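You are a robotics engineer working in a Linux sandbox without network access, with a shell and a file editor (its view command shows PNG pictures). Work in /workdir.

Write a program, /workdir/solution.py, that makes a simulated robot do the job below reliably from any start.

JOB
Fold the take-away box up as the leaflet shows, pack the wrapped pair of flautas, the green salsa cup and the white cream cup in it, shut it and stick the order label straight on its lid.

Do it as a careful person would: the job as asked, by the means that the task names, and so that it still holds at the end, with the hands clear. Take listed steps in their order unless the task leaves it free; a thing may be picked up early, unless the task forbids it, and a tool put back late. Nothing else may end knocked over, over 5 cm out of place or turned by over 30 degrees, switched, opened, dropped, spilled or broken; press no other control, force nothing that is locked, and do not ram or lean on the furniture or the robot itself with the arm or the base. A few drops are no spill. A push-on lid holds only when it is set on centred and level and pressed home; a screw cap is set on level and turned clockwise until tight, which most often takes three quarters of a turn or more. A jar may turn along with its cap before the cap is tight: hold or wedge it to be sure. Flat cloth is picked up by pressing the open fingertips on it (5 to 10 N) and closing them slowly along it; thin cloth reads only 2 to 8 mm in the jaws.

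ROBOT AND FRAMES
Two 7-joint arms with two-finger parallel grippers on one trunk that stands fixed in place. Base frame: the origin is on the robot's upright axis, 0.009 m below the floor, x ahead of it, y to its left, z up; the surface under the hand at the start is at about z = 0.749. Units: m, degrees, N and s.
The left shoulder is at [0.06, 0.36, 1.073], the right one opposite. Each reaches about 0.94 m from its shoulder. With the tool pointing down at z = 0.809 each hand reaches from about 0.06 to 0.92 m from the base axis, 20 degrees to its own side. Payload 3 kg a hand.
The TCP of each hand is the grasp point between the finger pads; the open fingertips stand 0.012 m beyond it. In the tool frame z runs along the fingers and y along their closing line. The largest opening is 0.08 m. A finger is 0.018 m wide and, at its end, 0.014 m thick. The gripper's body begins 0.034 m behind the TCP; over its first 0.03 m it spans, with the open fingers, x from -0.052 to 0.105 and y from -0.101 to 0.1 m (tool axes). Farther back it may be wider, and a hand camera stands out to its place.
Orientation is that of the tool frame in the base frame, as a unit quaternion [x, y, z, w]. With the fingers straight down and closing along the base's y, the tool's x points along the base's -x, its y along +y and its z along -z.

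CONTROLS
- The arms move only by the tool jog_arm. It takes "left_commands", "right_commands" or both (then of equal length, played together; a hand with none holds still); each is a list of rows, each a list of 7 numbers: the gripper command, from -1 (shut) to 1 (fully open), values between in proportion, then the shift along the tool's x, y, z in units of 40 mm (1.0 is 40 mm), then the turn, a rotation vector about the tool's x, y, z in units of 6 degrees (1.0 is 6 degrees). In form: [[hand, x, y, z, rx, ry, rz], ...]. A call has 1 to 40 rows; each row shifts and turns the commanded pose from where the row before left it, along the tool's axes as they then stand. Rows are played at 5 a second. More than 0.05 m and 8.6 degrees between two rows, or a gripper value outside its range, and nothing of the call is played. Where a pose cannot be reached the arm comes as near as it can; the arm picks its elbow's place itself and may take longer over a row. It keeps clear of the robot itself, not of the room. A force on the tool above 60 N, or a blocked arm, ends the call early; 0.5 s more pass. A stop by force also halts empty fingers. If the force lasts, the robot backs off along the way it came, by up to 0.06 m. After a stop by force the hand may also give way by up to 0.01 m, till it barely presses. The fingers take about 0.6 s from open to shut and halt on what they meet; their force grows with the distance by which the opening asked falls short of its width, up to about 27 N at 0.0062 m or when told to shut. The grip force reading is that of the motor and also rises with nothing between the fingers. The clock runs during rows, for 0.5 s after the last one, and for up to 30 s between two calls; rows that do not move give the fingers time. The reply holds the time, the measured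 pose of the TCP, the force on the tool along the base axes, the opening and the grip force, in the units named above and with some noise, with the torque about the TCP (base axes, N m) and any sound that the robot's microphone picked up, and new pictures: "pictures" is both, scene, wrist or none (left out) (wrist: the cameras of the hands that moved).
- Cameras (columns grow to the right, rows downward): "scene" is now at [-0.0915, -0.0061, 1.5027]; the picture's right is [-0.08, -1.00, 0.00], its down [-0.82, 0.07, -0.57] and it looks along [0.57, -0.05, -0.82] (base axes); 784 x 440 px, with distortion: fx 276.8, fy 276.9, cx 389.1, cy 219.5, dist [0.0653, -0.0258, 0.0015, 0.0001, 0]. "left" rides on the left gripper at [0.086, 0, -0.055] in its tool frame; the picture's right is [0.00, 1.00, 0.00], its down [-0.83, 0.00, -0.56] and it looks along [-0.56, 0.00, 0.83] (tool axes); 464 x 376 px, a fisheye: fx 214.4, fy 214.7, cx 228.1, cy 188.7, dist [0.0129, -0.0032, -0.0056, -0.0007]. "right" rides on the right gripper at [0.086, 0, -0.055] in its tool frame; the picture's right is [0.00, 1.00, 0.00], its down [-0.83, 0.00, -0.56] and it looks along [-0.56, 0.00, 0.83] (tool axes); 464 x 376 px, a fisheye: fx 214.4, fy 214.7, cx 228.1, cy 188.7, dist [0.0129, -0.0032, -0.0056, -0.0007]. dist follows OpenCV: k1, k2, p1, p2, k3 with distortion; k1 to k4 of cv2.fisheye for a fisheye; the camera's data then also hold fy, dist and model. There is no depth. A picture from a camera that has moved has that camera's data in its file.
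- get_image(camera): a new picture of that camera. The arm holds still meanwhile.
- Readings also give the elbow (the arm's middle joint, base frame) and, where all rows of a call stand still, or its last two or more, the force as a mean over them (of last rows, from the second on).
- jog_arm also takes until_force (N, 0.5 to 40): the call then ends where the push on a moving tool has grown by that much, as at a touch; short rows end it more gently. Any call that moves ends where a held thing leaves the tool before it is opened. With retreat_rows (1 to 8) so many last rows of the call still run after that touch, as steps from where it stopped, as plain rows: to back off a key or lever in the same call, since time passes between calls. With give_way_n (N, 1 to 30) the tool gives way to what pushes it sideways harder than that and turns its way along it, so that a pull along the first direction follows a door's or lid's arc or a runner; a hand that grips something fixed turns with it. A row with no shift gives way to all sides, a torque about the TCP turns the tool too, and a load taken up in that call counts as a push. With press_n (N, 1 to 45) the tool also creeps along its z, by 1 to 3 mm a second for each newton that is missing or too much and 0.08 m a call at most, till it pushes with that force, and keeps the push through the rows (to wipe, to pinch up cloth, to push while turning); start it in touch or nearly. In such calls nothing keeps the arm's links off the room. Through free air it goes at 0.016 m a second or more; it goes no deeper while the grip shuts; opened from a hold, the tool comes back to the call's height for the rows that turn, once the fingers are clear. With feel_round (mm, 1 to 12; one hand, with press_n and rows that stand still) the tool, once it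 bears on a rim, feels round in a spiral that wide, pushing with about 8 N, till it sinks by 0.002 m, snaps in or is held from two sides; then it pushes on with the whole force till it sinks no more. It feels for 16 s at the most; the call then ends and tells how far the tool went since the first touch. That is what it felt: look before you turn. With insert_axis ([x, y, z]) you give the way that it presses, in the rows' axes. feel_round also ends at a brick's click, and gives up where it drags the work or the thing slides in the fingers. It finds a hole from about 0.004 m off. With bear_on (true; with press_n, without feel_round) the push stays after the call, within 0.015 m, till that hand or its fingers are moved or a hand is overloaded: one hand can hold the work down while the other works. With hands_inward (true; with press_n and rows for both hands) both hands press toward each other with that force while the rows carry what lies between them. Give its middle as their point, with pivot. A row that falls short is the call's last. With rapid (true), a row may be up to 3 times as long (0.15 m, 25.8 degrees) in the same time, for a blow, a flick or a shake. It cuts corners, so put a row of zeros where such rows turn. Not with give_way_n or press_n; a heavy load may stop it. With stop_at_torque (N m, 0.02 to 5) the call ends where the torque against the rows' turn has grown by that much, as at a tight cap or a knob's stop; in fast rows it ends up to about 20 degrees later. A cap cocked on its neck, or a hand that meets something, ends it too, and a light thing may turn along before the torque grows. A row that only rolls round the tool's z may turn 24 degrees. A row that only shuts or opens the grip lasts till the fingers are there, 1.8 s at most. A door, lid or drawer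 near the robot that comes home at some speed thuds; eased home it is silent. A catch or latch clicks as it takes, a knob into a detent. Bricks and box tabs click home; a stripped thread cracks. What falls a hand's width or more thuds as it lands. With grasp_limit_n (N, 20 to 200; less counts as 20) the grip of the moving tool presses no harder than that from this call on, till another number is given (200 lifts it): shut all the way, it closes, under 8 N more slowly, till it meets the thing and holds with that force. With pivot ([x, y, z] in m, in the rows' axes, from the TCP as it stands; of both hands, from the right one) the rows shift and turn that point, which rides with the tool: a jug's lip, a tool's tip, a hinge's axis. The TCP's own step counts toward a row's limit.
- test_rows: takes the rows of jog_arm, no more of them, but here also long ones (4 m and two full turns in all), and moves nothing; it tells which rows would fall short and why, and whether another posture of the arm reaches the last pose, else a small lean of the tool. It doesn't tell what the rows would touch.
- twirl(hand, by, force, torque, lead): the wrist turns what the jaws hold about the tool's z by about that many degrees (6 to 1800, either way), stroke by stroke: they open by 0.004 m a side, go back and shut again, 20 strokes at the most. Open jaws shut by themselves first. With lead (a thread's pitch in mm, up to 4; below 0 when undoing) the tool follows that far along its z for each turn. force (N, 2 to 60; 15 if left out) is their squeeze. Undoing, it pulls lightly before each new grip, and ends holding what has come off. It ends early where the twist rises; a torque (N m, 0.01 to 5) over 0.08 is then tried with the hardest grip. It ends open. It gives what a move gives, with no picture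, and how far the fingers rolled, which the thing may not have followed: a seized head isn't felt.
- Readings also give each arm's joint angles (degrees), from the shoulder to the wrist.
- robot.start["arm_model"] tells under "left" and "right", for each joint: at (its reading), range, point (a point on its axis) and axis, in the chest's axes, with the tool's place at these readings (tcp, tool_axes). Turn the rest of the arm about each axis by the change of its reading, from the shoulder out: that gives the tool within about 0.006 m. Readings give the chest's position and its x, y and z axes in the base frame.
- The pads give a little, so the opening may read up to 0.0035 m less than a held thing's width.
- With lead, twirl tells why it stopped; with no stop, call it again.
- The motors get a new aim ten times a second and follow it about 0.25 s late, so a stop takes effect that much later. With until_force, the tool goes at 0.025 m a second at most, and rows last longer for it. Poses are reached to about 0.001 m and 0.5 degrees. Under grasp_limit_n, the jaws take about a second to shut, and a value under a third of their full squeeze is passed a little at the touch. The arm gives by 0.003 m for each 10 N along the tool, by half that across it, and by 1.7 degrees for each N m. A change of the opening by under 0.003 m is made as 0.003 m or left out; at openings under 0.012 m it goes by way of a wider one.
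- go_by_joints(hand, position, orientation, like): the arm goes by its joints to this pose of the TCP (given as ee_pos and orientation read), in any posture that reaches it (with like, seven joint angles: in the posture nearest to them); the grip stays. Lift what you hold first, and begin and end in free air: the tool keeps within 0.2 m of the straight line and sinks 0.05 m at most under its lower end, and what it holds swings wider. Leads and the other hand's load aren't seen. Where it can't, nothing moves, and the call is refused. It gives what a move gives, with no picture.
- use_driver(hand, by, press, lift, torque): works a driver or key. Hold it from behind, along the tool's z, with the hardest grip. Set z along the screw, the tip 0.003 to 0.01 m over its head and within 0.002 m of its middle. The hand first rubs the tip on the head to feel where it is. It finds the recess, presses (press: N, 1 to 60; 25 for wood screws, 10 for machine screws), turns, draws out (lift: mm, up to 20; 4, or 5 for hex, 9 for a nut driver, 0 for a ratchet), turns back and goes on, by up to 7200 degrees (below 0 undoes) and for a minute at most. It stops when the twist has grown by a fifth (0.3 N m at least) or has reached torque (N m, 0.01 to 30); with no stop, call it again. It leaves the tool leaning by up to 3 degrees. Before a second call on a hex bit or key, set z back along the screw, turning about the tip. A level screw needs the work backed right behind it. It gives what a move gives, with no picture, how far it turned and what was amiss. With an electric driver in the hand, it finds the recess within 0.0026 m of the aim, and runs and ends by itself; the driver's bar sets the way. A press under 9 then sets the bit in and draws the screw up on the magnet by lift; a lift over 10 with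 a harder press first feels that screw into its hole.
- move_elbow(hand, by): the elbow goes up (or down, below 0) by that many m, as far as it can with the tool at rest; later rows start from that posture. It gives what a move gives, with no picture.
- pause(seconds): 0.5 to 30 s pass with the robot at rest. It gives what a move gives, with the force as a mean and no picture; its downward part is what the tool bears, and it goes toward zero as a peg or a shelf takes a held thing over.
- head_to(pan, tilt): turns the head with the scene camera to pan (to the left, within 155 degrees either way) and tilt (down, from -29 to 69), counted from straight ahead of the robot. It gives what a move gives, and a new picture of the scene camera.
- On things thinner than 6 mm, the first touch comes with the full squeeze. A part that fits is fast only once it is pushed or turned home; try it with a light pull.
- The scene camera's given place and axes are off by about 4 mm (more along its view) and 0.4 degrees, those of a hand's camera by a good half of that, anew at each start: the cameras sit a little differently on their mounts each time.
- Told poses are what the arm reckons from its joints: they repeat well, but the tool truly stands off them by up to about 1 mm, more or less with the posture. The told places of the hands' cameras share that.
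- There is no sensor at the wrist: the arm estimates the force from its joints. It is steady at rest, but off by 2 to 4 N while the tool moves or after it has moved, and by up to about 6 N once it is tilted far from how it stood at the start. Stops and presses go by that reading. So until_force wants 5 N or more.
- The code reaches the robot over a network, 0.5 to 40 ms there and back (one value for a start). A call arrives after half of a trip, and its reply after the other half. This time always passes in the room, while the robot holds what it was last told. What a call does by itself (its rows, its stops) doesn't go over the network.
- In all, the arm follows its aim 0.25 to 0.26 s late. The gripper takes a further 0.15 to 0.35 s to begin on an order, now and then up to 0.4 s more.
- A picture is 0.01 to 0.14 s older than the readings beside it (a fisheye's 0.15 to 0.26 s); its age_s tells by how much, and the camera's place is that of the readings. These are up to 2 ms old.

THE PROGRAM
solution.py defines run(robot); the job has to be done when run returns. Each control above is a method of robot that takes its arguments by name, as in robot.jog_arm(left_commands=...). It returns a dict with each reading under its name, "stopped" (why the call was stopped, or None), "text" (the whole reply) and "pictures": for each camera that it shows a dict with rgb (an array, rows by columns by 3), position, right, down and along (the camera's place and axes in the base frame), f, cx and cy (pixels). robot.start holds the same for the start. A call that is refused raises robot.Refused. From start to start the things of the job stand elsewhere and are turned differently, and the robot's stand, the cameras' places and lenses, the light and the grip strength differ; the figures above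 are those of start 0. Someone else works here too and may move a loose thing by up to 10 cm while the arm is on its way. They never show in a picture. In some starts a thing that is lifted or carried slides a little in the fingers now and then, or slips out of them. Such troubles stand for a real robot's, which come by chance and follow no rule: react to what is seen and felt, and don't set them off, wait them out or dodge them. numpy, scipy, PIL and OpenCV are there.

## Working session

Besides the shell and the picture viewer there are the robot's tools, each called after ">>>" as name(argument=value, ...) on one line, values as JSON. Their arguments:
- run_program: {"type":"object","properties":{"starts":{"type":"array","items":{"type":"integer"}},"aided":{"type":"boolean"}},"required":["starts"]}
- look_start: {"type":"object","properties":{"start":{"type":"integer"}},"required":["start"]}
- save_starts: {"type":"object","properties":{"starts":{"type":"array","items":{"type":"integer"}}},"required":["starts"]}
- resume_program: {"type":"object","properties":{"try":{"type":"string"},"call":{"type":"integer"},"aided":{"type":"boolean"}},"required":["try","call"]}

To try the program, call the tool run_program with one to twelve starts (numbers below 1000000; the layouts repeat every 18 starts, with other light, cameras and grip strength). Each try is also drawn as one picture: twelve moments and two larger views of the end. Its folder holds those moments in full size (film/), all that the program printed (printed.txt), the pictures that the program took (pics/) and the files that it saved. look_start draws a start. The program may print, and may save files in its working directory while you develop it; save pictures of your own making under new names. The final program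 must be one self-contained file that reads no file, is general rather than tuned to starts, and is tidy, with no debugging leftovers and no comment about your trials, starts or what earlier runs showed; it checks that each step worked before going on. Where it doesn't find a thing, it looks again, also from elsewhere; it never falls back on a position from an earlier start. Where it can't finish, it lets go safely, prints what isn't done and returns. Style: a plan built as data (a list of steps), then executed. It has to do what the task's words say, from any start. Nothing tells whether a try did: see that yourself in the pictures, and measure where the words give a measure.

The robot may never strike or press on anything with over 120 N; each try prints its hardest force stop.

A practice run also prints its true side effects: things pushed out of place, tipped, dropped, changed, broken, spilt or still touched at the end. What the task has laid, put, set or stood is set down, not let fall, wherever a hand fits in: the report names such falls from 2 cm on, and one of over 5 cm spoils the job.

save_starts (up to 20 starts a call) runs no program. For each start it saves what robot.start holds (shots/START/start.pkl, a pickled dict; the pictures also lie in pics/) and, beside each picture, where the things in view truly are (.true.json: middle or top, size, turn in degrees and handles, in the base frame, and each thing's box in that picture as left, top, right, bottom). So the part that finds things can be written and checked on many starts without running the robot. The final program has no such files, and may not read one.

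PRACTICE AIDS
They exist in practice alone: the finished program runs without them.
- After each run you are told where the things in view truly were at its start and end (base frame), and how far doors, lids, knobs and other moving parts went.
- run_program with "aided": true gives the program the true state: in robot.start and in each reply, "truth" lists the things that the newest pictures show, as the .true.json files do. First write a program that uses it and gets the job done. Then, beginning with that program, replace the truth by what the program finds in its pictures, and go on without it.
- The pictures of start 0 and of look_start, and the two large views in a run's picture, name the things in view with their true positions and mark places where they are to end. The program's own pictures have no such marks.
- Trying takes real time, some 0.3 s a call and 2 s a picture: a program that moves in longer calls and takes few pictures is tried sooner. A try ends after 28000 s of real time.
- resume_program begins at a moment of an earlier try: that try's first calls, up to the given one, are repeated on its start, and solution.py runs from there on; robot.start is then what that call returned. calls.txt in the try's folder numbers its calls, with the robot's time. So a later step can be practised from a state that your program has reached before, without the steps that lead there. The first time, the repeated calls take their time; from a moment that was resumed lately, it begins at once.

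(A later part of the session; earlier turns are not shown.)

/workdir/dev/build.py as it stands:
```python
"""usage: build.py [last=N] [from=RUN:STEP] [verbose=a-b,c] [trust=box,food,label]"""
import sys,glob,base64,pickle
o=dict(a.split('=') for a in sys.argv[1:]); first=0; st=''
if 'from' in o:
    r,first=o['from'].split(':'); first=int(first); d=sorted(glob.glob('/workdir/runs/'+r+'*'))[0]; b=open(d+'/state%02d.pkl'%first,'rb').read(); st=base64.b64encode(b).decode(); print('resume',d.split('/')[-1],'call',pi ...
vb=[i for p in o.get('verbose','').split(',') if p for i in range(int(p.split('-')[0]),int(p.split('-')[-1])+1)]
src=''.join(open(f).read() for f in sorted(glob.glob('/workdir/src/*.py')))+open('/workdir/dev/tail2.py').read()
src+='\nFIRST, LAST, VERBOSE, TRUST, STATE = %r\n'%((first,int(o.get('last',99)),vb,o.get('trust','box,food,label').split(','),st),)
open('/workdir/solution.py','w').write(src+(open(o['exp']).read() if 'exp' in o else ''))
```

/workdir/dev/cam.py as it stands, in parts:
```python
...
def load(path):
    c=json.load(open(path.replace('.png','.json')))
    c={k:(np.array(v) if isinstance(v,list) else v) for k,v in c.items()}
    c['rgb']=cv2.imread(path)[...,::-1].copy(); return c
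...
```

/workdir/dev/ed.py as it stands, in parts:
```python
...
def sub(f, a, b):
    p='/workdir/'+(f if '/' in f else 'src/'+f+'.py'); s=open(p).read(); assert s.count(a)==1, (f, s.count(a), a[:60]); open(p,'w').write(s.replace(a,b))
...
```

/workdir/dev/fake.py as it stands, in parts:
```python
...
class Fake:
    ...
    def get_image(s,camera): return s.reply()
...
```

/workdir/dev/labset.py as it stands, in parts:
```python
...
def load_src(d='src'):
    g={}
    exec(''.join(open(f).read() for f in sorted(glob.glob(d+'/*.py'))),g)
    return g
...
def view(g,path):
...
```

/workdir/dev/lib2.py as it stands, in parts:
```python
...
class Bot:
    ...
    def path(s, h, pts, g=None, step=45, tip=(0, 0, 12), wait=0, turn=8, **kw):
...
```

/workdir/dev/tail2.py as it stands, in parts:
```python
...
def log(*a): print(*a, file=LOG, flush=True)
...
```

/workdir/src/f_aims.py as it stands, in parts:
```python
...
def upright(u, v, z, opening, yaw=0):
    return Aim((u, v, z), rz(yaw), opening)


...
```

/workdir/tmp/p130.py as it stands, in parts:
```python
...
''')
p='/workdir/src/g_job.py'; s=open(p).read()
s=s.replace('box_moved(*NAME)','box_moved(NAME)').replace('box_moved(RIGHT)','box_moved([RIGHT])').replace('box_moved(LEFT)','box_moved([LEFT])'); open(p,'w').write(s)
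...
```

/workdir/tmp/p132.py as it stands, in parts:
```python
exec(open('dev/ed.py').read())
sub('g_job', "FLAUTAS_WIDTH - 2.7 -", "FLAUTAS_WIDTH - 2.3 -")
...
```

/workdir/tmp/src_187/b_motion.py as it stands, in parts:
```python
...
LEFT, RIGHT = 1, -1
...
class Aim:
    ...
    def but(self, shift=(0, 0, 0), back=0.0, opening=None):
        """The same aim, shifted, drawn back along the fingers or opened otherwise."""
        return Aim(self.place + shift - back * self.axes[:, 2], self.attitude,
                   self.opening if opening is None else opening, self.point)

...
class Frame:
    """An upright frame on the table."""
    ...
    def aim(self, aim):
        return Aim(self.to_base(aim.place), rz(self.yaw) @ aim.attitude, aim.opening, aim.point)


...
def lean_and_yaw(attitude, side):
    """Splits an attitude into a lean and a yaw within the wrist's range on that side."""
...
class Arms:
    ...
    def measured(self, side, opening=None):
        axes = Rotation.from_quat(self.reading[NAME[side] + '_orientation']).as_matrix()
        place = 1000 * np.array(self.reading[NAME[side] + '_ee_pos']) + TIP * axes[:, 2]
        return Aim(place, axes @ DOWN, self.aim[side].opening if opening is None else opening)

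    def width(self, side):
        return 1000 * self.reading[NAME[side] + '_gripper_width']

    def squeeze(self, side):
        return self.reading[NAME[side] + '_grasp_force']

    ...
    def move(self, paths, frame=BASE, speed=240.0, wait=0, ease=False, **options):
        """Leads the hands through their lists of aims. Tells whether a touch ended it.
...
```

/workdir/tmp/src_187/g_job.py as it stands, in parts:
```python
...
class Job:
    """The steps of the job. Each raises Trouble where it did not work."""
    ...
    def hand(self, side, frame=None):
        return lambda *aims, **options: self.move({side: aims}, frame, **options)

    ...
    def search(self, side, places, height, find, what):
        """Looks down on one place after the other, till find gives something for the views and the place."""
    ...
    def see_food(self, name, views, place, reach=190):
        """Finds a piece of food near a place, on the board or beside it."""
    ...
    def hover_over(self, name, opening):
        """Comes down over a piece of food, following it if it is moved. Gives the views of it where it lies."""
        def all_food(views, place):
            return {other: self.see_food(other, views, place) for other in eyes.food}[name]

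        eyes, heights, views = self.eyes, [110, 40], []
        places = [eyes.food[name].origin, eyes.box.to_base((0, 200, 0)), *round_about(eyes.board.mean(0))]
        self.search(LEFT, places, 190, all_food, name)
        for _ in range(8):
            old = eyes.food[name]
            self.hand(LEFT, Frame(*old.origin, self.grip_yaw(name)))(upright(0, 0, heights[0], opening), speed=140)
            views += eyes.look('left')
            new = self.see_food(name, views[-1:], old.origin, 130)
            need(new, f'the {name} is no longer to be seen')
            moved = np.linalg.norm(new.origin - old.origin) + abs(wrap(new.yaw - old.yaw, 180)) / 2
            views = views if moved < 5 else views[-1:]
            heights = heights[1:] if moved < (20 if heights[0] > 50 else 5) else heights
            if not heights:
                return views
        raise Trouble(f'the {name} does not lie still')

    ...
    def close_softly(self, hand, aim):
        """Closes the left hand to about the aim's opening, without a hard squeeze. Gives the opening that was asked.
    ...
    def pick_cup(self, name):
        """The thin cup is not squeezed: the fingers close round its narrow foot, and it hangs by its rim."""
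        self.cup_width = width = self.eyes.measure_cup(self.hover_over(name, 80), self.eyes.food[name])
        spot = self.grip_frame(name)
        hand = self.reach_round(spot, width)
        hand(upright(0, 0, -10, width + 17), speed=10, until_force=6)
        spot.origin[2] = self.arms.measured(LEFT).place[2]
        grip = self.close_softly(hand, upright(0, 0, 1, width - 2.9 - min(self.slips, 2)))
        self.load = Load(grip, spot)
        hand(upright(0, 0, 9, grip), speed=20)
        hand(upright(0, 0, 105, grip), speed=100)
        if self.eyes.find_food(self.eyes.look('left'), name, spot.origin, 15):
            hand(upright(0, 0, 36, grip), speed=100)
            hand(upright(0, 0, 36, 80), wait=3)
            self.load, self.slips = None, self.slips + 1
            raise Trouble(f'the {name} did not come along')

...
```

```bash
cd /workdir && cat > tmp/exp153.py <<'E'

def run(robot):
    job = Job(robot); A = job.arms
    def see(tag):
        r = robot.get_image(camera='left'); m = A.measured(LEFT)
        t = [t for t in r.get('truth', []) if 'salsa' in t['name']]
        log(tag, 't%.1f' % A.reading['t'], 'w%.2f g%.1f' % (A.width(LEFT), A.squeeze(LEFT)), t and ((1000 * np.array(t[0]['centre']) - m.place) @ m.attitude, t[0]['tilt'], t[0]['size']), [l for l in A.reading['text'].split('\n') if not l.startswith(('left_', 'right_', 'chest', 'head', 't:'))])
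    a = A.aim[LEFT]; a.opening = A.width(LEFT)
    see('start')
    A.move({LEFT: [a.but((0, 0, 8))]}, speed=20); see('8')
    for z in (20, 40, 60, 80, 104, 104, 104):
        A.move({LEFT: [a.but((0, 0, z))]}, speed=100, wait=1); see(z)
E
python dev/build.py trust= exp=tmp/exp153.py; sed -n '/def steps/,/def move/p' src/b_motion.py
```

```text
    def steps(self, paths, speed, ease=False):
        """One aim a row for each hand, so that the hands pass their aims in step."""
        paths = {side: [self.aim[side]] + path for side, path in paths.items()}
        steps = {side: [] for side in paths}
        for i in range(max(map(len, paths.values())) - 1):
            legs = {side: (path[min(i, len(path) - 1)], path[min(i + 1, len(path) - 1)]) for side, path in paths.items()}
            count = max(row_count(side, *leg, speed, ease) for side, leg in legs.items())
            for side, leg in legs.items():
                steps[side] += between(side, *leg, count, ease)
        if ease:  # the fingers lag behind the arm, so they get their orders a row early
            steps = {side: [a.but(opening=b.opening) for a, b in zip(aims, aims[1:] + aims[-1:])]
                     for side, aims in steps.items()}
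        return steps

    def arrive(self, side, aims):
        """Notes the commanded pose. Rows are relative, so it is taken from the readings where it may have strayed."""
        aim, now = aims[-1], self.measured(side, aims[-1].opening)
        way, miss = (np.linalg.norm(now.place - other.at((0, 0, 0))) for other in (self.aim[side], aim))
        fell_short = re.search(NAME[side] + ' hand out of reach', self.reading['text'])
        free = np.linalg.norm(self.force(side)) < 6
        strayed = miss > 1.2 or np.linalg.norm(turn_between(aim.axes, now.axes)) > 0.8
        self.aim[side] = now if strayed and (free and way > 80 or fell_short and (free or miss > 8)) else aim

    def move(self, paths, frame=BASE, speed=240.0, wait=0, ease=False, **options):
```

>>> resume_program(try="187_start153", call=298, aided=true)

```text
start 153: the program ran to its end; ended at 461 s after 17 calls; force stops 0; side effects: order salsa is still touched; picture: runs/188_start153/film.png
truly, at the start (base frame, m): take-away box middle [0.531, 0.013, 0.749], turned -56.0 degrees; wrapped pair of flautas middle [0.447, 0.337, 0.768], turned 107.0 degrees; take-away box inside top [0.534, 0.015, 0.75], turned -56.0 degrees; green salsa cup middle [0.552, 0.327, 0.767], turned 107.0 degrees; white cream cup middle [0.53, 0.402, 0.767], turned 107.0 degrees; order label middle [0.5, -0.428, 0.822], turned -59.0 degrees; take-away box right front ear middle [0.522, -0.14, 0.749], turned to -0.0 degrees (shut 90.0, open 0.0); take-away box right outer wall middle [0.603, -0.095, 0.749], turned to 0.0 degrees (shut 90.0, open 0.0); pink prep board middle [0.501, 0.353, 0.751], turned 107.0 degrees; take-away box right wall top middle [0.622, -0.124, 0.749], turned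 to 0.0 degrees (shut 90.0, open 0.0); take-away box front wall middle [0.454, -0.038, 0.749], turned to 0.0 degrees (shut 90.0, open 0.0); take-away box right inner wall middle [0.641, -0.153, 0.749], turned to 0.0 degrees (shut 90.0, open 0.0); take-away box left inner wall middle [0.421, 0.179, 0.749], turned to 0.0 degrees (shut 90.0, open 0.0); take-away box right back ear middle [0.675, -0.038, 0.749], turned to 0.0 degrees (shut 90.0, open 0.0); take-away box left wall top middle [0.44, 0.151, 0.749], turned to 0.0 degrees (shut 90.0, open 0.0); take-away box left back ear middle [0.54, 0.166, 0.749], turned to 0.0 degrees (shut 90.0, open 0.0)
truly, at the end (base frame, m): take-away box middle [0.449, -0.021, 0.749], turned -90.0 degrees; wrapped pair of flautas middle [0.483, -0.022, 0.763], turned 91.0 degrees; take-away box inside top [0.453, -0.021, 0.75], turned -90.0 degrees; green salsa cup middle [0.551, 0.326, 0.865], turned 107.0 degrees; white cream cup middle [0.53, 0.403, 0.767], turned 106.0 degrees; order label middle [0.5, -0.428, 0.822], turned -59.0 degrees; pink prep board middle [0.501, 0.354, 0.751], turned 106.0 degrees; take-away box right wall top middle [0.449, -0.116, 0.812], turned to 88.8 degrees (shut 90.0, open 0.0); take-away box right lid wing middle [0.55, -0.109, 0.864], turned to 85.0 degrees (shut 90.0, open 0.0); take-away box right outer wall middle [0.449, -0.119, 0.781], turned to 89.6 degrees (shut 90.0, open 0.0); take-away box right front ear middle [0.415, -0.116, 0.779], turned to 89.5 degrees (shut 90.0, open 0.0); take-away box right inner wall middle [0.449, -0.112, 0.781], turned to 90.6 degrees (shut 90.0, open 0.0); take-away box right back ear middle [0.483, -0.116, 0.779], turned to 89.5 degrees (shut 90.0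, open 0.0); label feeder middle [0.523, -0.415, 0.785], turned -59.0 degrees; striped tortilla cloth middle [0.671, 0.526, 0.765], its own corners [[0.779, 0.495, 0.751], [0.724, 0.573, 0.754], [0.625, 0.497, 0.755], [0.709, 0.524, 0.77]], 19% lying open; take-away box left lid wing middle [0.549, 0.069, 0.864], turned to 84.8 degrees (shut 90.0, open 0.0)
truly, parts that move: take-away box right front ear turns from 90 (shut) to 0 (open) degrees: -0 at the start, -0 to 140.3 on the way, 89.5 at the end; take-away box right outer wall turns from 90 (shut) to 0 (open) degrees: 0 at the start, 0 to 90.6 on the way, 89.6 at the end; take-away box right wall top turns from 90 (shut) to 0 (open) degrees: 0 at the start, 0 to 99.4 on the way, 88.8 at the end; take-away box front wall turns from 90 (shut) to 0 (open) degrees: 0 at the start, -13.7 to 89.6 on the way, 89.6 at the end; take-away box right inner wall turns from 90 (shut) to 0 (open) degrees: 0 at the start, 0 to 109.1 on the way, 90.6 at the end; take-away box left inner wall turns from 90 (shut) to 0 (open) degrees: 0 at the start, 0 to 107.2 on the way, 87.8 at the end; take-away box right back ear turns from 90 (shut) to 0 (open) degrees: 0 at the start, 0 to 130.6 on the way, 89.5 at the end; take-away box left wall top turns from 90 (shut) to 0 (open) degrees: 0 at the start, 0 to 99.3 on the way, 91.6 at the end
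```

```bash
cd /workdir && cat runs/188*/log.txt | cut -c1-260
```

```text
start t453.1 w55.90 g0.1 (array([ 2.8, -0.2,  9.7]), 0, [0.057, 0.057, 0.024]) ["left joints allow a turn about the tool's z of: [220.0, -200.0]"]
8 t454.0 w55.90 g0.2 (array([ 2.8, -1.9,  5.4]), 7, [0.057, 0.057, 0.024]) ["left joints allow a turn about the tool's z of: [220.0, -200.0]"]
20 t454.9 w56.20 g0.5 (array([ 2.9, -2.4,  4.2]), 12, [0.057, 0.057, 0.024]) ["left joints allow a turn about the tool's z of: [220.0, -200.0]"]
40 t455.9 w56.20 g0.3 (array([ 3. , -2.6,  4.2]), 12, [0.057, 0.057, 0.024]) ["left joints allow a turn about the tool's z of: [210.0, -200.0]"]
60 t456.8 w56.20 g0.4 (array([ 3.4, -2. ,  3.2]), 12, [0.057, 0.057, 0.024]) ["left joints allow a turn about the tool's z of: [210.0, -200.0]"]
80 t457.7 w56.20 g0.2 (array([ 3.5, -2. ,  3.4]), 12, [0.057, 0.057, 0.024]) ["left joints allow a turn about the tool's z of: [210.0, -200.0]"]
104 t458.9 w56.20 g0.3 (array([ 3.3, -1.8,  3.7]), 12, [0.057, 0.057, 0.024]) ["left joints allow a turn about the tool's z of: [180.0, -160.0]"]
104 t459.8 w56.20 g0.1 (array([ 3.3, -1.8,  3.9]), 12, [0.057, 0.057, 0.024]) ["left joints allow a turn about the tool's z of: [180.0, -160.0]"]
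104 t460.7 w56.20 g0.7 (array([ 3.3, -1.8,  3.9]), 12, [0.057, 0.057, 0.024]) ["left joints allow a turn about the tool's z of: [180.0, -160.0]"]
```

```bash
cd /workdir; python - <<'E'
import glob,re,numpy as np,collections
rows=[]
for f in sorted(glob.glob('runs/*/log.txt')):
    n=int(f.split('/')[1].split('_')[0])
    if n<84: continue
    L=open(f).read().split('\n')
    for i,l in enumerate(L):
        m=re.match(r'   cup D ([\d.]+) ([\d.]+)',l)
        if not m: continue
        k=next((j for j in range(i,min(i+25,len(L))) if 'L[0 0 9]' in L[j] or 'L[0 -0 9]' in L[j]),None)
        if not k: continue
        w=lambda s:float(re.search(r' w([\d.]+)',s).group(1)); gg=lambda s:float((re.search(r' g(\d+)',s) or [0,0])[1])
        rows.append((n,int(f.split('start')[1].split('/')[0]),float(m[1]),float(m[2]),w(L[k-1]),gg(L[k-1]),w(L[k+1]),gg(L[k+1]),'salsa' in L[i-1]))
X=np.array(rows,float); np.set_printoptions(precision=1,suppress=True)
Y=X[X[:,0]>=100]
for k in (1,0): print('err',len(Y[Y[:,8]==k]),np.percentile((Y[:,2]-Y[:,3])[Y[:,8]==k],[0,5,25,50,75,95,100]))
d=collections.defaultdict(list)
for r in X: d[int(round(r[3]-r[4]))].append(r)
for k in sorted(d): R=np.array(d[k]); print(k,len(R),'g',sorted(R[:,5])[-4:],'g lifted',sorted(R[:,7])[-4:],'dw',np.sort(R[:,6]-R[:,4])[-3:])
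E
sed -n '/^class Fit/,/^def \|^class [^F]/p' src/d_sight.py | head -75
```

```text
err 53 [-1.3 -0.9 -0.6 -0.2  0.1  0.6  0.8]
err 48 [-0.8 -0.6  0.   0.2  0.4  0.8  1.2]
1 2 g [np.float64(0.0), np.float64(0.0)] g lifted [np.float64(0.0), np.float64(0.0)] dw [0. 0.]
2 35 g [np.float64(0.0), np.float64(0.0), np.float64(0.0), np.float64(0.0)] g lifted [np.float64(0.0), np.float64(0.0), np.float64(0.0), np.float64(0.0)] dw [0.  0.  0.3]
3 98 g [np.float64(0.0), np.float64(0.0), np.float64(0.0), np.float64(0.0)] g lifted [np.float64(0.0), np.float64(0.0), np.float64(0.0), np.float64(0.0)] dw [0. 0. 0.]
4 30 g [np.float64(0.0), np.float64(0.0), np.float64(0.0), np.float64(0.0)] g lifted [np.float64(0.0), np.float64(0.0), np.float64(0.0), np.float64(0.0)] dw [0.  0.1 0.3]
class Fit:
    """Fits a shape's outline to the edges in some pictures.

    The shape makes polygons from the values; the slack tells how far each value may be off.
    It finds the values and the share of the outline that lies on an edge.
    The mounts of the cameras named in adjust are fitted too.
    """

    def __init__(self, views, shape, guess, slack, paint=None, reaches=(14, 8, 4, 3), adjust=()):
        count = len(guess)
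        prior = np.concatenate([guess, np.zeros(6 * len(adjust))])
        slack = np.concatenate([slack, np.tile([2, 2, 3, 0.2, 0.2, 0.2], len(adjust))])
        change = np.zeros(len(prior))

        def misses(change):
            values = prior + slack * change
            corners = np.vstack(shape(values[:count]))
            mounts = dict(zip(adjust, values[count:].reshape(-1, 6)))
            return np.concatenate([np.sum((view.project(blend @ corners, mounts.get(view.camera)) - edges) * normals, 1)
                                   for view, (blend, edges, normals, _) in zip(views, finds)])

        for reach in reaches:
            finds = [trace(view, shape((prior + slack * change)[:count]), paint, reach) for view in views]
            for _ in range(4):
                miss = misses(change)
                slopes = np.stack([(misses(change + 1e-3 * unit) - miss) / 1e-3 for unit in np.eye(len(change))], 1)
                weighted = slopes.T / (1 + (miss / (0.3 * reach)) ** 2) / max(4, reach)
                firmness = weighted @ slopes + np.eye(len(change))
                change = change - np.linalg.solve(firmness, weighted @ miss + change)
        values = prior + slack * change
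        self.values, self.mounts = values[:count], dict(zip(adjust, values[count:].reshape(-1, 6)))
        self.share = np.sum(np.abs(misses(change)) < 2) / max(sum(find[3] for find in finds), 20)
```

```bash
cd /workdir && cat > tmp/exp153.py <<'E'

def run(robot):
    job = Job(robot); A = job.arms
    def see(tag):
        r = robot.get_image(camera='left'); m = A.measured(LEFT)
        t = [t for t in r.get('truth', []) if 'salsa' in t['name']]
        log(tag, 't%.1f' % A.reading['t'], 'w%.2f g%.1f' % (A.width(LEFT), A.squeeze(LEFT)), t and ((1000 * np.array(t[0]['centre']) - m.place) @ m.attitude, t[0]['tilt']), [l for l in A.reading['text'].split('\n') if not l.startswith(('left', 'right_', 'chest', 'head', 't:'))])
    m = A.measured(LEFT); spot = Frame(*m.place, lean_and_yaw(m.attitude, LEFT)[1]); hand = job.hand(LEFT, spot)
    see('start')
    for w in (53.9, 52.9, 51.9, 50.9, 49.9, 48.9):
        grip = job.close_softly(hand, upright(0, 0, 1, w)); see('closed %.2f' % grip)
        hand(upright(0, 0, 9, grip), speed=20); hand(upright(0, 0, 30, grip), speed=60, wait=5); see('   up')
        hand(upright(0, 0, 9, grip), speed=40); hand(upright(0, 0, 2, grip), speed=15); hand(upright(0, 0, 1, 75), wait=3)
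    hand(upright(0, 0, 60, 75))
E
python dev/build.py trust= exp=tmp/exp153.py
```

```text
(no output)
```

>>> resume_program(try="187_start153", call=287, aided=true)

```text
start 153: the program ran to its end; ended at 554 s after 110 calls; force stops 0; side effects: none; picture: runs/189_start153/film.png
truly, at the start (base frame, m): take-away box middle [0.531, 0.013, 0.749], turned -56.0 degrees; wrapped pair of flautas middle [0.447, 0.337, 0.768], turned 107.0 degrees; take-away box inside top [0.534, 0.015, 0.75], turned -56.0 degrees; green salsa cup middle [0.552, 0.327, 0.767], turned 107.0 degrees; white cream cup middle [0.53, 0.402, 0.767], turned 107.0 degrees; order label middle [0.5, -0.428, 0.822], turned -59.0 degrees; take-away box right front ear middle [0.522, -0.14, 0.749], turned to -0.0 degrees (shut 90.0, open 0.0); take-away box right outer wall middle [0.603, -0.095, 0.749], turned to 0.0 degrees (shut 90.0, open 0.0); pink prep board middle [0.501, 0.353, 0.751], turned 107.0 degrees; take-away box right wall top middle [0.622, -0.124, 0.749], turned to 0.0 degrees (shut 90.0, open 0.0); take-away box front wall middle [0.454, -0.038, 0.749], turned to 0.0 degrees (shut 90.0, open 0.0); take-away box right inner wall middle [0.641, -0.153, 0.749], turned to 0.0 degrees (shut 90.0, open 0.0); take-away box left inner wall middle [0.421, 0.179, 0.749], turned to 0.0 degrees (shut 90.0, open 0.0); take-away box right back ear middle [0.675, -0.038, 0.749], turned to 0.0 degrees (shut 90.0, open 0.0); take-away box left wall top middle [0.44, 0.151, 0.749], turned to 0.0 degrees (shut 90.0, open 0.0); take-away box left back ear middle [0.54, 0.166, 0.749], turned to 0.0 degrees (shut 90.0, open 0.0)
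truly, at the end (base frame, m): take-away box middle [0.449, -0.021, 0.749], turned -90.0 degrees; wrapped pair of flautas middle [0.483, -0.022, 0.763], turned 91.0 degrees; take-away box inside top [0.453, -0.021, 0.75], turned -90.0 degrees; green salsa cup middle [0.552, 0.328, 0.767], turned 107.0 degrees; white cream cup middle [0.53, 0.403, 0.767], turned 106.0 degrees; order label middle [0.5, -0.428, 0.822], turned -59.0 degrees; pink prep board middle [0.501, 0.354, 0.751], turned 106.0 degrees; take-away box right wall top middle [0.449, -0.116, 0.812], turned to 88.8 degrees (shut 90.0, open 0.0); take-away box right lid wing middle [0.55, -0.109, 0.864], turned to 85.0 degrees (shut 90.0, open 0.0); take-away box right outer wall middle [0.449, -0.119, 0.781], turned to 89.6 degrees (shut 90.0, open 0.0); take-away box right inner wall middle [0.449, -0.112, 0.781], turned to 90.6 degrees (shut 90.0, open 0.0); striped tortilla cloth middle [0.671, 0.526, 0.765], its own corners [[0.779, 0.495, 0.751], [0.724, 0.573, 0.754], [0.625, 0.497, 0.755], [0.709, 0.524, 0.77]], 19% lying open; label feeder middle [0.523, -0.415, 0.785], turned -59.0 degrees; take-away box front wall middle [0.387, -0.021, 0.78], turned to 89.6 degrees (shut 90.0, open 0.0); take-away box lid middle [0.561, -0.02, 0.843], turned to -58.9 degrees (shut 90.0, open 0.0); take-away box left lid wing middle [0.549, 0.069, 0.864], turned to 84.8 degrees (shut 90.0, open 0.0)
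truly, parts that move: take-away box right front ear turns from 90 (shut) to 0 (open) degrees: -0 at the start, -0 to 140.3 on the way, 89.5 at the end; take-away box right outer wall turns from 90 (shut) to 0 (open) degrees: 0 at the start, 0 to 90.6 on the way, 89.6 at the end; take-away box right wall top turns from 90 (shut) to 0 (open) degrees: 0 at the start, 0 to 99.4 on the way, 88.8 at the end; take-away box front wall turns from 90 (shut) to 0 (open) degrees: 0 at the start, -13.7 to 89.6 on the way, 89.6 at the end; take-away box right inner wall turns from 90 (shut) to 0 (open) degrees: 0 at the start, 0 to 109.1 on the way, 90.6 at the end; take-away box left inner wall turns from 90 (shut) to 0 (open) degrees: 0 at the start, 0 to 107.2 on the way, 87.8 at the end; take-away box right back ear turns from 90 (shut) to 0 (open) degrees: 0 at the start, 0 to 130.6 on the way, 89.5 at the end; take-away box left wall top turns from 90 (shut) to 0 (open) degrees: 0 at the start, 0 to 99.3 on the way, 91.6 at the end
```

```bash
cd /workdir && cat $(ls -d runs/*_start153 | tail -1)/log.txt | cut -c1-200
```

```text
start t441.0 w73.90 g0.0 (array([ 2.6, -0.5, 10.8]), 0) ["stopped in row 7 (left hand): the force on the tool changed by as much as was asked; the commanded pose now lies on the row's line, as far alo
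closed 54.49 t453.1 w54.00 g0.1 (array([3.6, 0.1, 9.7]), 0) []
   up t455.9 w54.00 g0.1 (array([ 3.5, -0.1,  9.2]), 0) []
closed 53.45 t472.1 w53.30 g0.2 (array([ 4. , -0.2,  9.8]), 0) []
   up t475.0 w53.30 g1.3 (array([ 3.4, -0.7, 10. ]), 0) []
closed 52.61 t490.7 w53.00 g2.8 (array([ 3.4, -0.5,  9.6]), 0) []
   up t493.6 w53.00 g2.5 (array([ 3.7, -0.1,  9.9]), 0) []
closed 51.45 t509.1 w52.80 g5.0 (array([4.1, 0.2, 9.5]), 0) []
   up t512.0 w52.80 g4.9 (array([ 3.5, -0.5, 10.1]), 0) []
closed 50.13 t527.5 w52.30 g8.0 (array([ 3.5, -0.5,  9.5]), 0) []
   up t530.4 w52.30 g8.3 (array([ 3.5, -0.3,  9.5]), 0) []
closed 49.77 t546.3 w52.30 g8.8 (array([ 3.6, -0.7,  9.3]), 0) []
   up t549.2 w52.30 g8.5 (array([ 3.8, -0.3,  9.6]), 0) []
```

```bash
cd /workdir; python - <<'E'
exec(open('dev/ed.py').read())
s=open('src/g_job.py').read()
if 'width - 2.9' in s: sub('g_job','width - 2.9 - min','width - 3.6 - min')
if 'old.origin, 20)' not in s: sub('g_job','''            new = self.see_food(name, views[-1:], old.origin, 130)
''','''            new = self.see_food(name, views[-1:], old.origin, 130) or self.see_food(name, views[-1:], old.origin, 20)
''')
E
grep -n "width - 3.6\|old.origin, 20" src/g_job.py | cut -c1-140; cat src/*.py > solution.py; timeout 560 python dev/foodset.py 2>&1 | tail -20 | cut -c1-330
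```

```text
590:            new = self.see_food(name, views[-1:], old.origin, 130) or self.see_food(name, views[-1:], old.origin, 20)
669:        grip = self.close_softly(hand, upright(0, 0, 1, width - 3.6 - min(self.slips, 2)))
[(('cream cup', 'box'), 142), (('cream cup', 'far'), 153), (('cream cup', 'gone'), 142), (('cream cup', 'h110'), 147), (('cream cup', 'h40'), 142), (('cream cup', 'search'), 147), (('flautas', 'far'), 153), (('flautas', 'h110'), 150), (('flautas', 'h40'), 150), (('flautas', 'search'), 150), (('salsa cup', 'box'), 140), (('salsa 
('cream cup', 'box') 142 [0.51 0.58 0.68 0.83 0.99] []
('cream cup', 'far') 153 [0.32 0.41 0.55 0.77 0.87] [(49, 0.39, 196), (61, 0.37, 2), (67, 0.32, 2), (121, 0.37, 2), (139, 0.38, 2)]
('cream cup', 'gone') 142 [0.01 0.01 0.01 0.02 0.06] []
('cream cup', 'h110') 147 [0.58 0.62 0.71 0.8  0.92] []
('cream cup', 'h40') 142 [0.39 0.46 0.52 0.68 0.88] [(25, 0.39, 0), (46, 0.4, 4)]
('cream cup', 'search') 147 [0.51 0.61 0.7  0.78 0.9 ] []
('flautas', 'far') 153 [0.3  0.57 0.61 0.71 0.77] [(78, 0.3, 4)]
('flautas', 'h110') 150 [0.59 0.65 0.69 0.75 0.79] []
('flautas', 'h40') 150 [0.58 0.61 0.64 0.69 0.73] [(4, 0.64, 32), (32, 0.7, 28), (51, 0.59, 42), (57, 0.67, 30), (95, 0.6, 31), (113, 0.61, 30), (126, 0.72, 30)]
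('flautas', 'search') 150 [0.52 0.61 0.66 0.72 0.78] []
('salsa cup', 'box') 140 [0.04 0.32 0.4  0.56 0.84] [(25, 0.26, 22), (153, 0.04, 20)]
('salsa cup', 'far') 153 [0.49 0.58 0.65 0.74 0.98] []
('salsa cup', 'gone') 142 [0.01 0.01 0.02 0.03 0.07] []
('salsa cup', 'h110') 149 [0.67 0.71 0.75 0.87 1.05] []
('salsa cup', 'h40') 145 [0.14 0.51 0.56 0.69 0.97] [(17, 0.14, 98), (48, 0.23, 50)]
('salsa cup', 'search') 149 [0.58 0.65 0.7  0.84 1.03] []
```

```bash
cd /workdir && python - <<'E'
import sys,pickle; sys.path.insert(0,'dev')
from labset import *
g=load_src()
for s,f,k,kind,c,yaw in pickle.load(open('tmp/foodset.pkl','rb')):
    if kind=='h40' and k=='salsa cup' and s in (17,48):
        print(s,f,round(g['scan']([view(g,f)],g['PATTERNS'][k],c+(0,0,25),20,(0,))[1],2))
E
cat src/*.py > solution.py && python -c "import solution; print(len(solution.PLAN))"; rm -rf tmp/src_190; cp -r src tmp/src_190
```

```text
17 runs/088_start17/pics/284_left.png 0.03
48 runs/129_start48/pics/319_left.png 0.04
40
```

>>> run_program(starts=[155,156,157,158,159,160,161,162,163,164,165,166])

```text
start 155: the program ran to its end; ended at 781 s after 533 calls; force stops 0; side effects: none; picture: runs/190_start155/film.png
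truly, at the start (base frame, m): take-away box middle [0.479, 0.01, 0.746], turned -138.0 degrees; wrapped pair of flautas middle [0.494, 0.356, 0.766], turned -100.0 degrees; take-away box inside top [0.482, 0.007, 0.748], turned -138.0 degrees; green salsa cup middle [0.403, 0.411, 0.766], turned -100.0 degrees; white cream cup middle [0.39, 0.335, 0.766], turned -100.0 degrees; order label middle [0.518, -0.478, 0.82], turned -58.0 degrees; pink prep board middle [0.438, 0.366, 0.749], turned -100.0 degrees; take-away box tuck flap middle [0.661, -0.192, 0.746], turned to -0.0 degrees (shut 90.0, open 0.0); take-away box lid middle [0.603, -0.127, 0.746], turned to 0.0 degrees (shut 90.0, open 0.0); take-away box left lid wing middle [0.685, -0.054, 0.746], turned to 0.0 degrees (shut 90.0, open 0.0); striped tortilla cloth middle [0.697, 0.458, 0.763], its own corners [[0.804, 0.424, 0.749], [0.751, 0.503, 0.752], [0.65, 0.429, 0.752], [0.735, 0.455, 0.767]], 19% lying open; take-away box right lid wing middle [0.521, -0.202, 0.746], turned to 0.0 degrees (shut 90.0, open 0.0); take-away box back wall middle [0.542, -0.059, 0.746], turned to -0.0 degrees (shut 90.0, open 0.0); take-away box left front ear middle [0.509, 0.16, 0.746], turned to -0.0 degrees (shut 90.0, open 0.0); take-away box left inner wall middle [0.628, 0.143, 0.746], turned to 0.0 degrees (shut 90.0, open 0.0); take-away box left back ear middle [0.632, 0.024, 0.746], turned to 0.0 degrees (shut 90.0, open 0.0)
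truly, at the end (base frame, m): order label middle [0.45, -0.055, 0.809], turned -90.0 degrees; take-away box right wall top middle [0.449, -0.115, 0.809], turned to 86.2 degrees (shut 90.0, open 0.0); take-away box lid middle [0.449, -0.019, 0.807], turned to 91.5 degrees (shut 90.0, open 0.0); take-away box left wall top middle [0.448, 0.076, 0.809], turned to 91.5 degrees (shut 90.0, open 0.0); take-away box back wall middle [0.51, -0.019, 0.778], turned to 90.7 degrees (shut 90.0, open 0.0); take-away box right outer wall middle [0.449, -0.118, 0.778], turned to 89.6 degrees (shut 90.0, open 0.0); take-away box right lid wing middle [0.449, -0.107, 0.783], turned to 89.1 degrees (shut 90.0, open 0.0); take-away box right inner wall middle [0.449, -0.111, 0.779], turned to 93.1 degrees (shut 90.0, open 0.0); take-away box left inner wall middle [0.448, 0.072, 0.778], turned to 87.8 degrees (shut 90.0, open 0.0); take-away box left outer wall middle [0.448, 0.079, 0.778], turned to 89.6 degrees (shut 90.0, open 0.0); take-away box tuck flap middle [0.39, -0.019, 0.776], turned to 88.1 degrees (shut 90.0, open 0.0); take-away box front wall middle [0.387, -0.019, 0.777], turned to 89.4 degrees (shut 90.0, open 0.0); label feeder middle [0.54, -0.464, 0.782], turned -58.0 degrees; pink prep board middle [0.439, 0.366, 0.749], turned -100.0 degrees
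truly, parts that move: take-away box tuck flap turns from 90 (shut) to 0 (open) degrees: -0 at the start, -0 to 124.3 on the way, 88.1 at the end; take-away box lid turns from 90 (shut) to 0 (open) degrees: 0 at the start, -99.6 to 91.5 on the way, 91.5 at the end; take-away box left lid wing turns from 90 (shut) to 0 (open) degrees: 0 at the start, -4.2 to 146.7 on the way, 89.1 at the end; take-away box right lid wing turns from 90 (shut) to 0 (open) degrees: 0 at the start, -0.7 to 145.3 on the way, 89.1 at the end; take-away box back wall turns from 90 (shut) to 0 (open) degrees: -0 at the start, -0 to 134.3 on the way, 90.7 at the end; take-away box left front ear turns from 90 (shut) to 0 (open) degrees: -0 at the start, -0 to 141.2 on the way, 89.5 at the end; take-away box left inner wall turns from 90 (shut) to 0 (open) degrees: 0 at the start, -1.5 to 108.6 on the way, 87.8 at the end; take-away box left back ear turns from 90 (shut) to 0 (open) degrees: 0 at the start, 0 to 133.4 on the way, 89.5 at the end
Trying to pack the cream cup: the cream cup is no longer to be seen
The box is folded, packed, shut and labelled.

start 156: the program ran to its end; ended at 758 s after 510 calls; force stops 0; side effects: none; picture: runs/190_start156/film.png
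truly, at the start (base frame, m): take-away box middle [0.587, -0.03, 0.735], turned -119.0 degrees; wrapped pair of flautas middle [0.617, 0.378, 0.754], turned -74.0 degrees; take-away box inside top [0.591, -0.032, 0.736], turned -119.0 degrees; green salsa cup middle [0.517, 0.39, 0.754], turned -74.0 degrees; white cream cup middle [0.538, 0.314, 0.754], turned -74.0 degrees; order label middle [0.573, -0.389, 0.809], turned -72.0 degrees; pink prep board middle [0.565, 0.363, 0.737], turned -74.0 degrees; take-away box right outer wall middle [0.524, -0.144, 0.735], turned to 0.0 degrees (shut 90.0, open 0.0); take-away box right wall top middle [0.507, -0.175, 0.735], turned to 0.0 degrees (shut 90.0, open 0.0); take-away box right back ear middle [0.608, -0.182, 0.735], turned to 0.0 degrees (shut 90.0, open 0.0); take-away box right front ear middle [0.448, -0.093, 0.735], turned to -0.0 degrees (shut 90.0, open 0.0); take-away box right inner wall middle [0.491, -0.205, 0.735], turned to 0.0 degrees (shut 90.0, open 0.0); take-away box back wall middle [0.669, -0.075, 0.735], turned to -0.0 degrees (shut 90.0, open 0.0); take-away box front wall middle [0.506, 0.014, 0.735], turned to 0.0 degrees (shut 90.0, open 0.0); take-away box right lid wing middle [0.696, -0.217, 0.735], turned to 0.0 degrees (shut 90.0, open 0.0); take-away box lid middle [0.749, -0.12, 0.735], turned to -0.0 degrees (shut 90.0, open 0.0)
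truly, at the end (base frame, m): order label middle [0.519, -0.022, 0.797], turned -91.0 degrees; take-away box right wall top middle [0.518, -0.083, 0.798], turned to 88.2 degrees (shut 90.0, open 0.0); take-away box lid middle [0.52, 0.013, 0.796], turned to 91.5 degrees (shut 90.0, open 0.0); take-away box left wall top middle [0.521, 0.108, 0.798], turned to 90.6 degrees (shut 90.0, open 0.0); take-away box back wall middle [0.581, 0.012, 0.767], turned to 90.7 degrees (shut 90.0, open 0.0); take-away box right outer wall middle [0.518, -0.086, 0.767], turned to 89.6 degrees (shut 90.0, open 0.0); take-away box right lid wing middle [0.519, -0.075, 0.772], turned to 89.1 degrees (shut 90.0, open 0.0); take-away box right inner wall middle [0.518, -0.079, 0.767], turned to 91.1 degrees (shut 90.0, open 0.0); take-away box left inner wall middle [0.521, 0.104, 0.767], turned to 88.8 degrees (shut 90.0, open 0.0); take-away box left outer wall middle [0.521, 0.111, 0.767], turned to 89.6 degrees (shut 90.0, open 0.0); take-away box tuck flap middle [0.461, 0.013, 0.765], turned to 88.1 degrees (shut 90.0, open 0.0); take-away box front wall middle [0.458, 0.014, 0.766], turned to 89.4 degrees (shut 90.0, open 0.0); label feeder middle [0.598, -0.381, 0.771], turned -71.0 degrees; pink prep board middle [0.566, 0.364, 0.737], turned -75.0 degrees; box leaflet middle [0.983, 0.065, 0.866], turned -90.0 degrees
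truly, parts that move: take-away box right outer wall turns from 90 (shut) to 0 (open) degrees: 0 at the start, 0 to 90.6 on the way, 89.6 at the end; take-away box right wall top turns from 90 (shut) to 0 (open) degrees: 0 at the start, 0 to 98.9 on the way, 88.2 at the end; take-away box right back ear turns from 90 (shut) to 0 (open) degrees: 0 at the start, 0 to 131.7 on the way, 89.5 at the end; take-away box right front ear turns from 90 (shut) to 0 (open) degrees: -0 at the start, -0 to 140.5 on the way, 89.5 at the end; take-away box right inner wall turns from 90 (shut) to 0 (open) degrees: 0 at the start, 0 to 106 on the way, 91.1 at the end; take-away box back wall turns from 90 (shut) to 0 (open) degrees: -0 at the start, -0 to 135.1 on the way, 90.7 at the end; take-away box front wall turns from 90 (shut) to 0 (open) degrees: 0 at the start, -13.8 to 89.8 on the way, 89.4 at the end; take-away box right lid wing turns from 90 (shut) to 0 (open) degrees: 0 at the start, 0 to 146.2 on the way, 89.1 at the end
The box is folded, packed, shut and labelled.

start 157: the program ran to its end; ended at 757 s after 513 calls; force stops 0; side effects: none; picture: runs/190_start157/film.png
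truly, at the start (base frame, m): take-away box middle [0.533, 0.114, 0.746], turned -134.0 degrees; wrapped pair of flautas middle [0.5, 0.517, 0.765], turned -22.0 degrees; take-away box inside top [0.536, 0.111, 0.748], turned -134.0 degrees; green salsa cup middle [0.428, 0.447, 0.765], turned -22.0 degrees; white cream cup middle [0.502, 0.417, 0.765], turned -22.0 degrees; order label middle [0.533, -0.37, 0.82], turned -63.0 degrees; take-away box back wall middle [0.6, 0.05, 0.746], turned to -0.0 degrees (shut 90.0, open 0.0); take-away box right back ear middle [0.515, -0.038, 0.746], turned to 0.0 degrees (shut 90.0, open 0.0); take-away box right outer wall middle [0.443, 0.02, 0.746], turned to 0.0 degrees (shut 90.0, open 0.0); take-away box lid middle [0.666, -0.013, 0.746], turned to 0.0 degrees (shut 90.0, open 0.0); take-away box right lid wing middle [0.591, -0.094, 0.746], turned to 0.0 degrees (shut 90.0, open 0.0); take-away box right wall top middle [0.419, -0.006, 0.746], turned to 0.0 degrees (shut 90.0, open 0.0); take-away box right inner wall middle [0.396, -0.03, 0.746], turned to 0.0 degrees (shut 90.0, open 0.0); take-away box left back ear middle [0.684, 0.139, 0.746], turned to 0.0 degrees (shut 90.0, open 0.0); take-away box front wall middle [0.466, 0.178, 0.746], turned to 0.0 degrees (shut 90.0, open 0.0); take-away box right front ear middle [0.382, 0.088, 0.746], turned to -0.0 degrees (shut 90.0, open 0.0)
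truly, at the end (base frame, m): order label middle [0.458, -0.01, 0.809], turned -91.0 degrees; take-away box right wall top middle [0.457, -0.071, 0.811], turned to 73.4 degrees (shut 90.0, open 0.0); take-away box lid middle [0.458, 0.024, 0.807], turned to 91.5 degrees (shut 90.0, open 0.0); take-away box left wall top middle [0.457, 0.119, 0.81], turned to 90.0 degrees (shut 90.0, open 0.0); take-away box back wall middle [0.518, 0.024, 0.778], turned to 90.7 degrees (shut 90.0, open 0.0); take-away box right outer wall middle [0.457, -0.074, 0.778], turned to 89.8 degrees (shut 90.0, open 0.0); take-away box right inner wall middle [0.457, -0.067, 0.78], turned to 105.7 degrees (shut 90.0, open 0.0); take-away box left inner wall middle [0.457, 0.115, 0.778], turned to 89.3 degrees (shut 90.0, open 0.0); take-away box left outer wall middle [0.457, 0.123, 0.778], turned to 89.6 degrees (shut 90.0, open 0.0); take-away box tuck flap middle [0.398, 0.024, 0.777], turned to 88.1 degrees (shut 90.0, open 0.0); take-away box front wall middle [0.395, 0.024, 0.778], turned to 89.4 degrees (shut 90.0, open 0.0); label feeder middle [0.556, -0.358, 0.782], turned -63.0 degrees; box leaflet middle [0.944, 0.131, 0.878], turned -86.0 degrees
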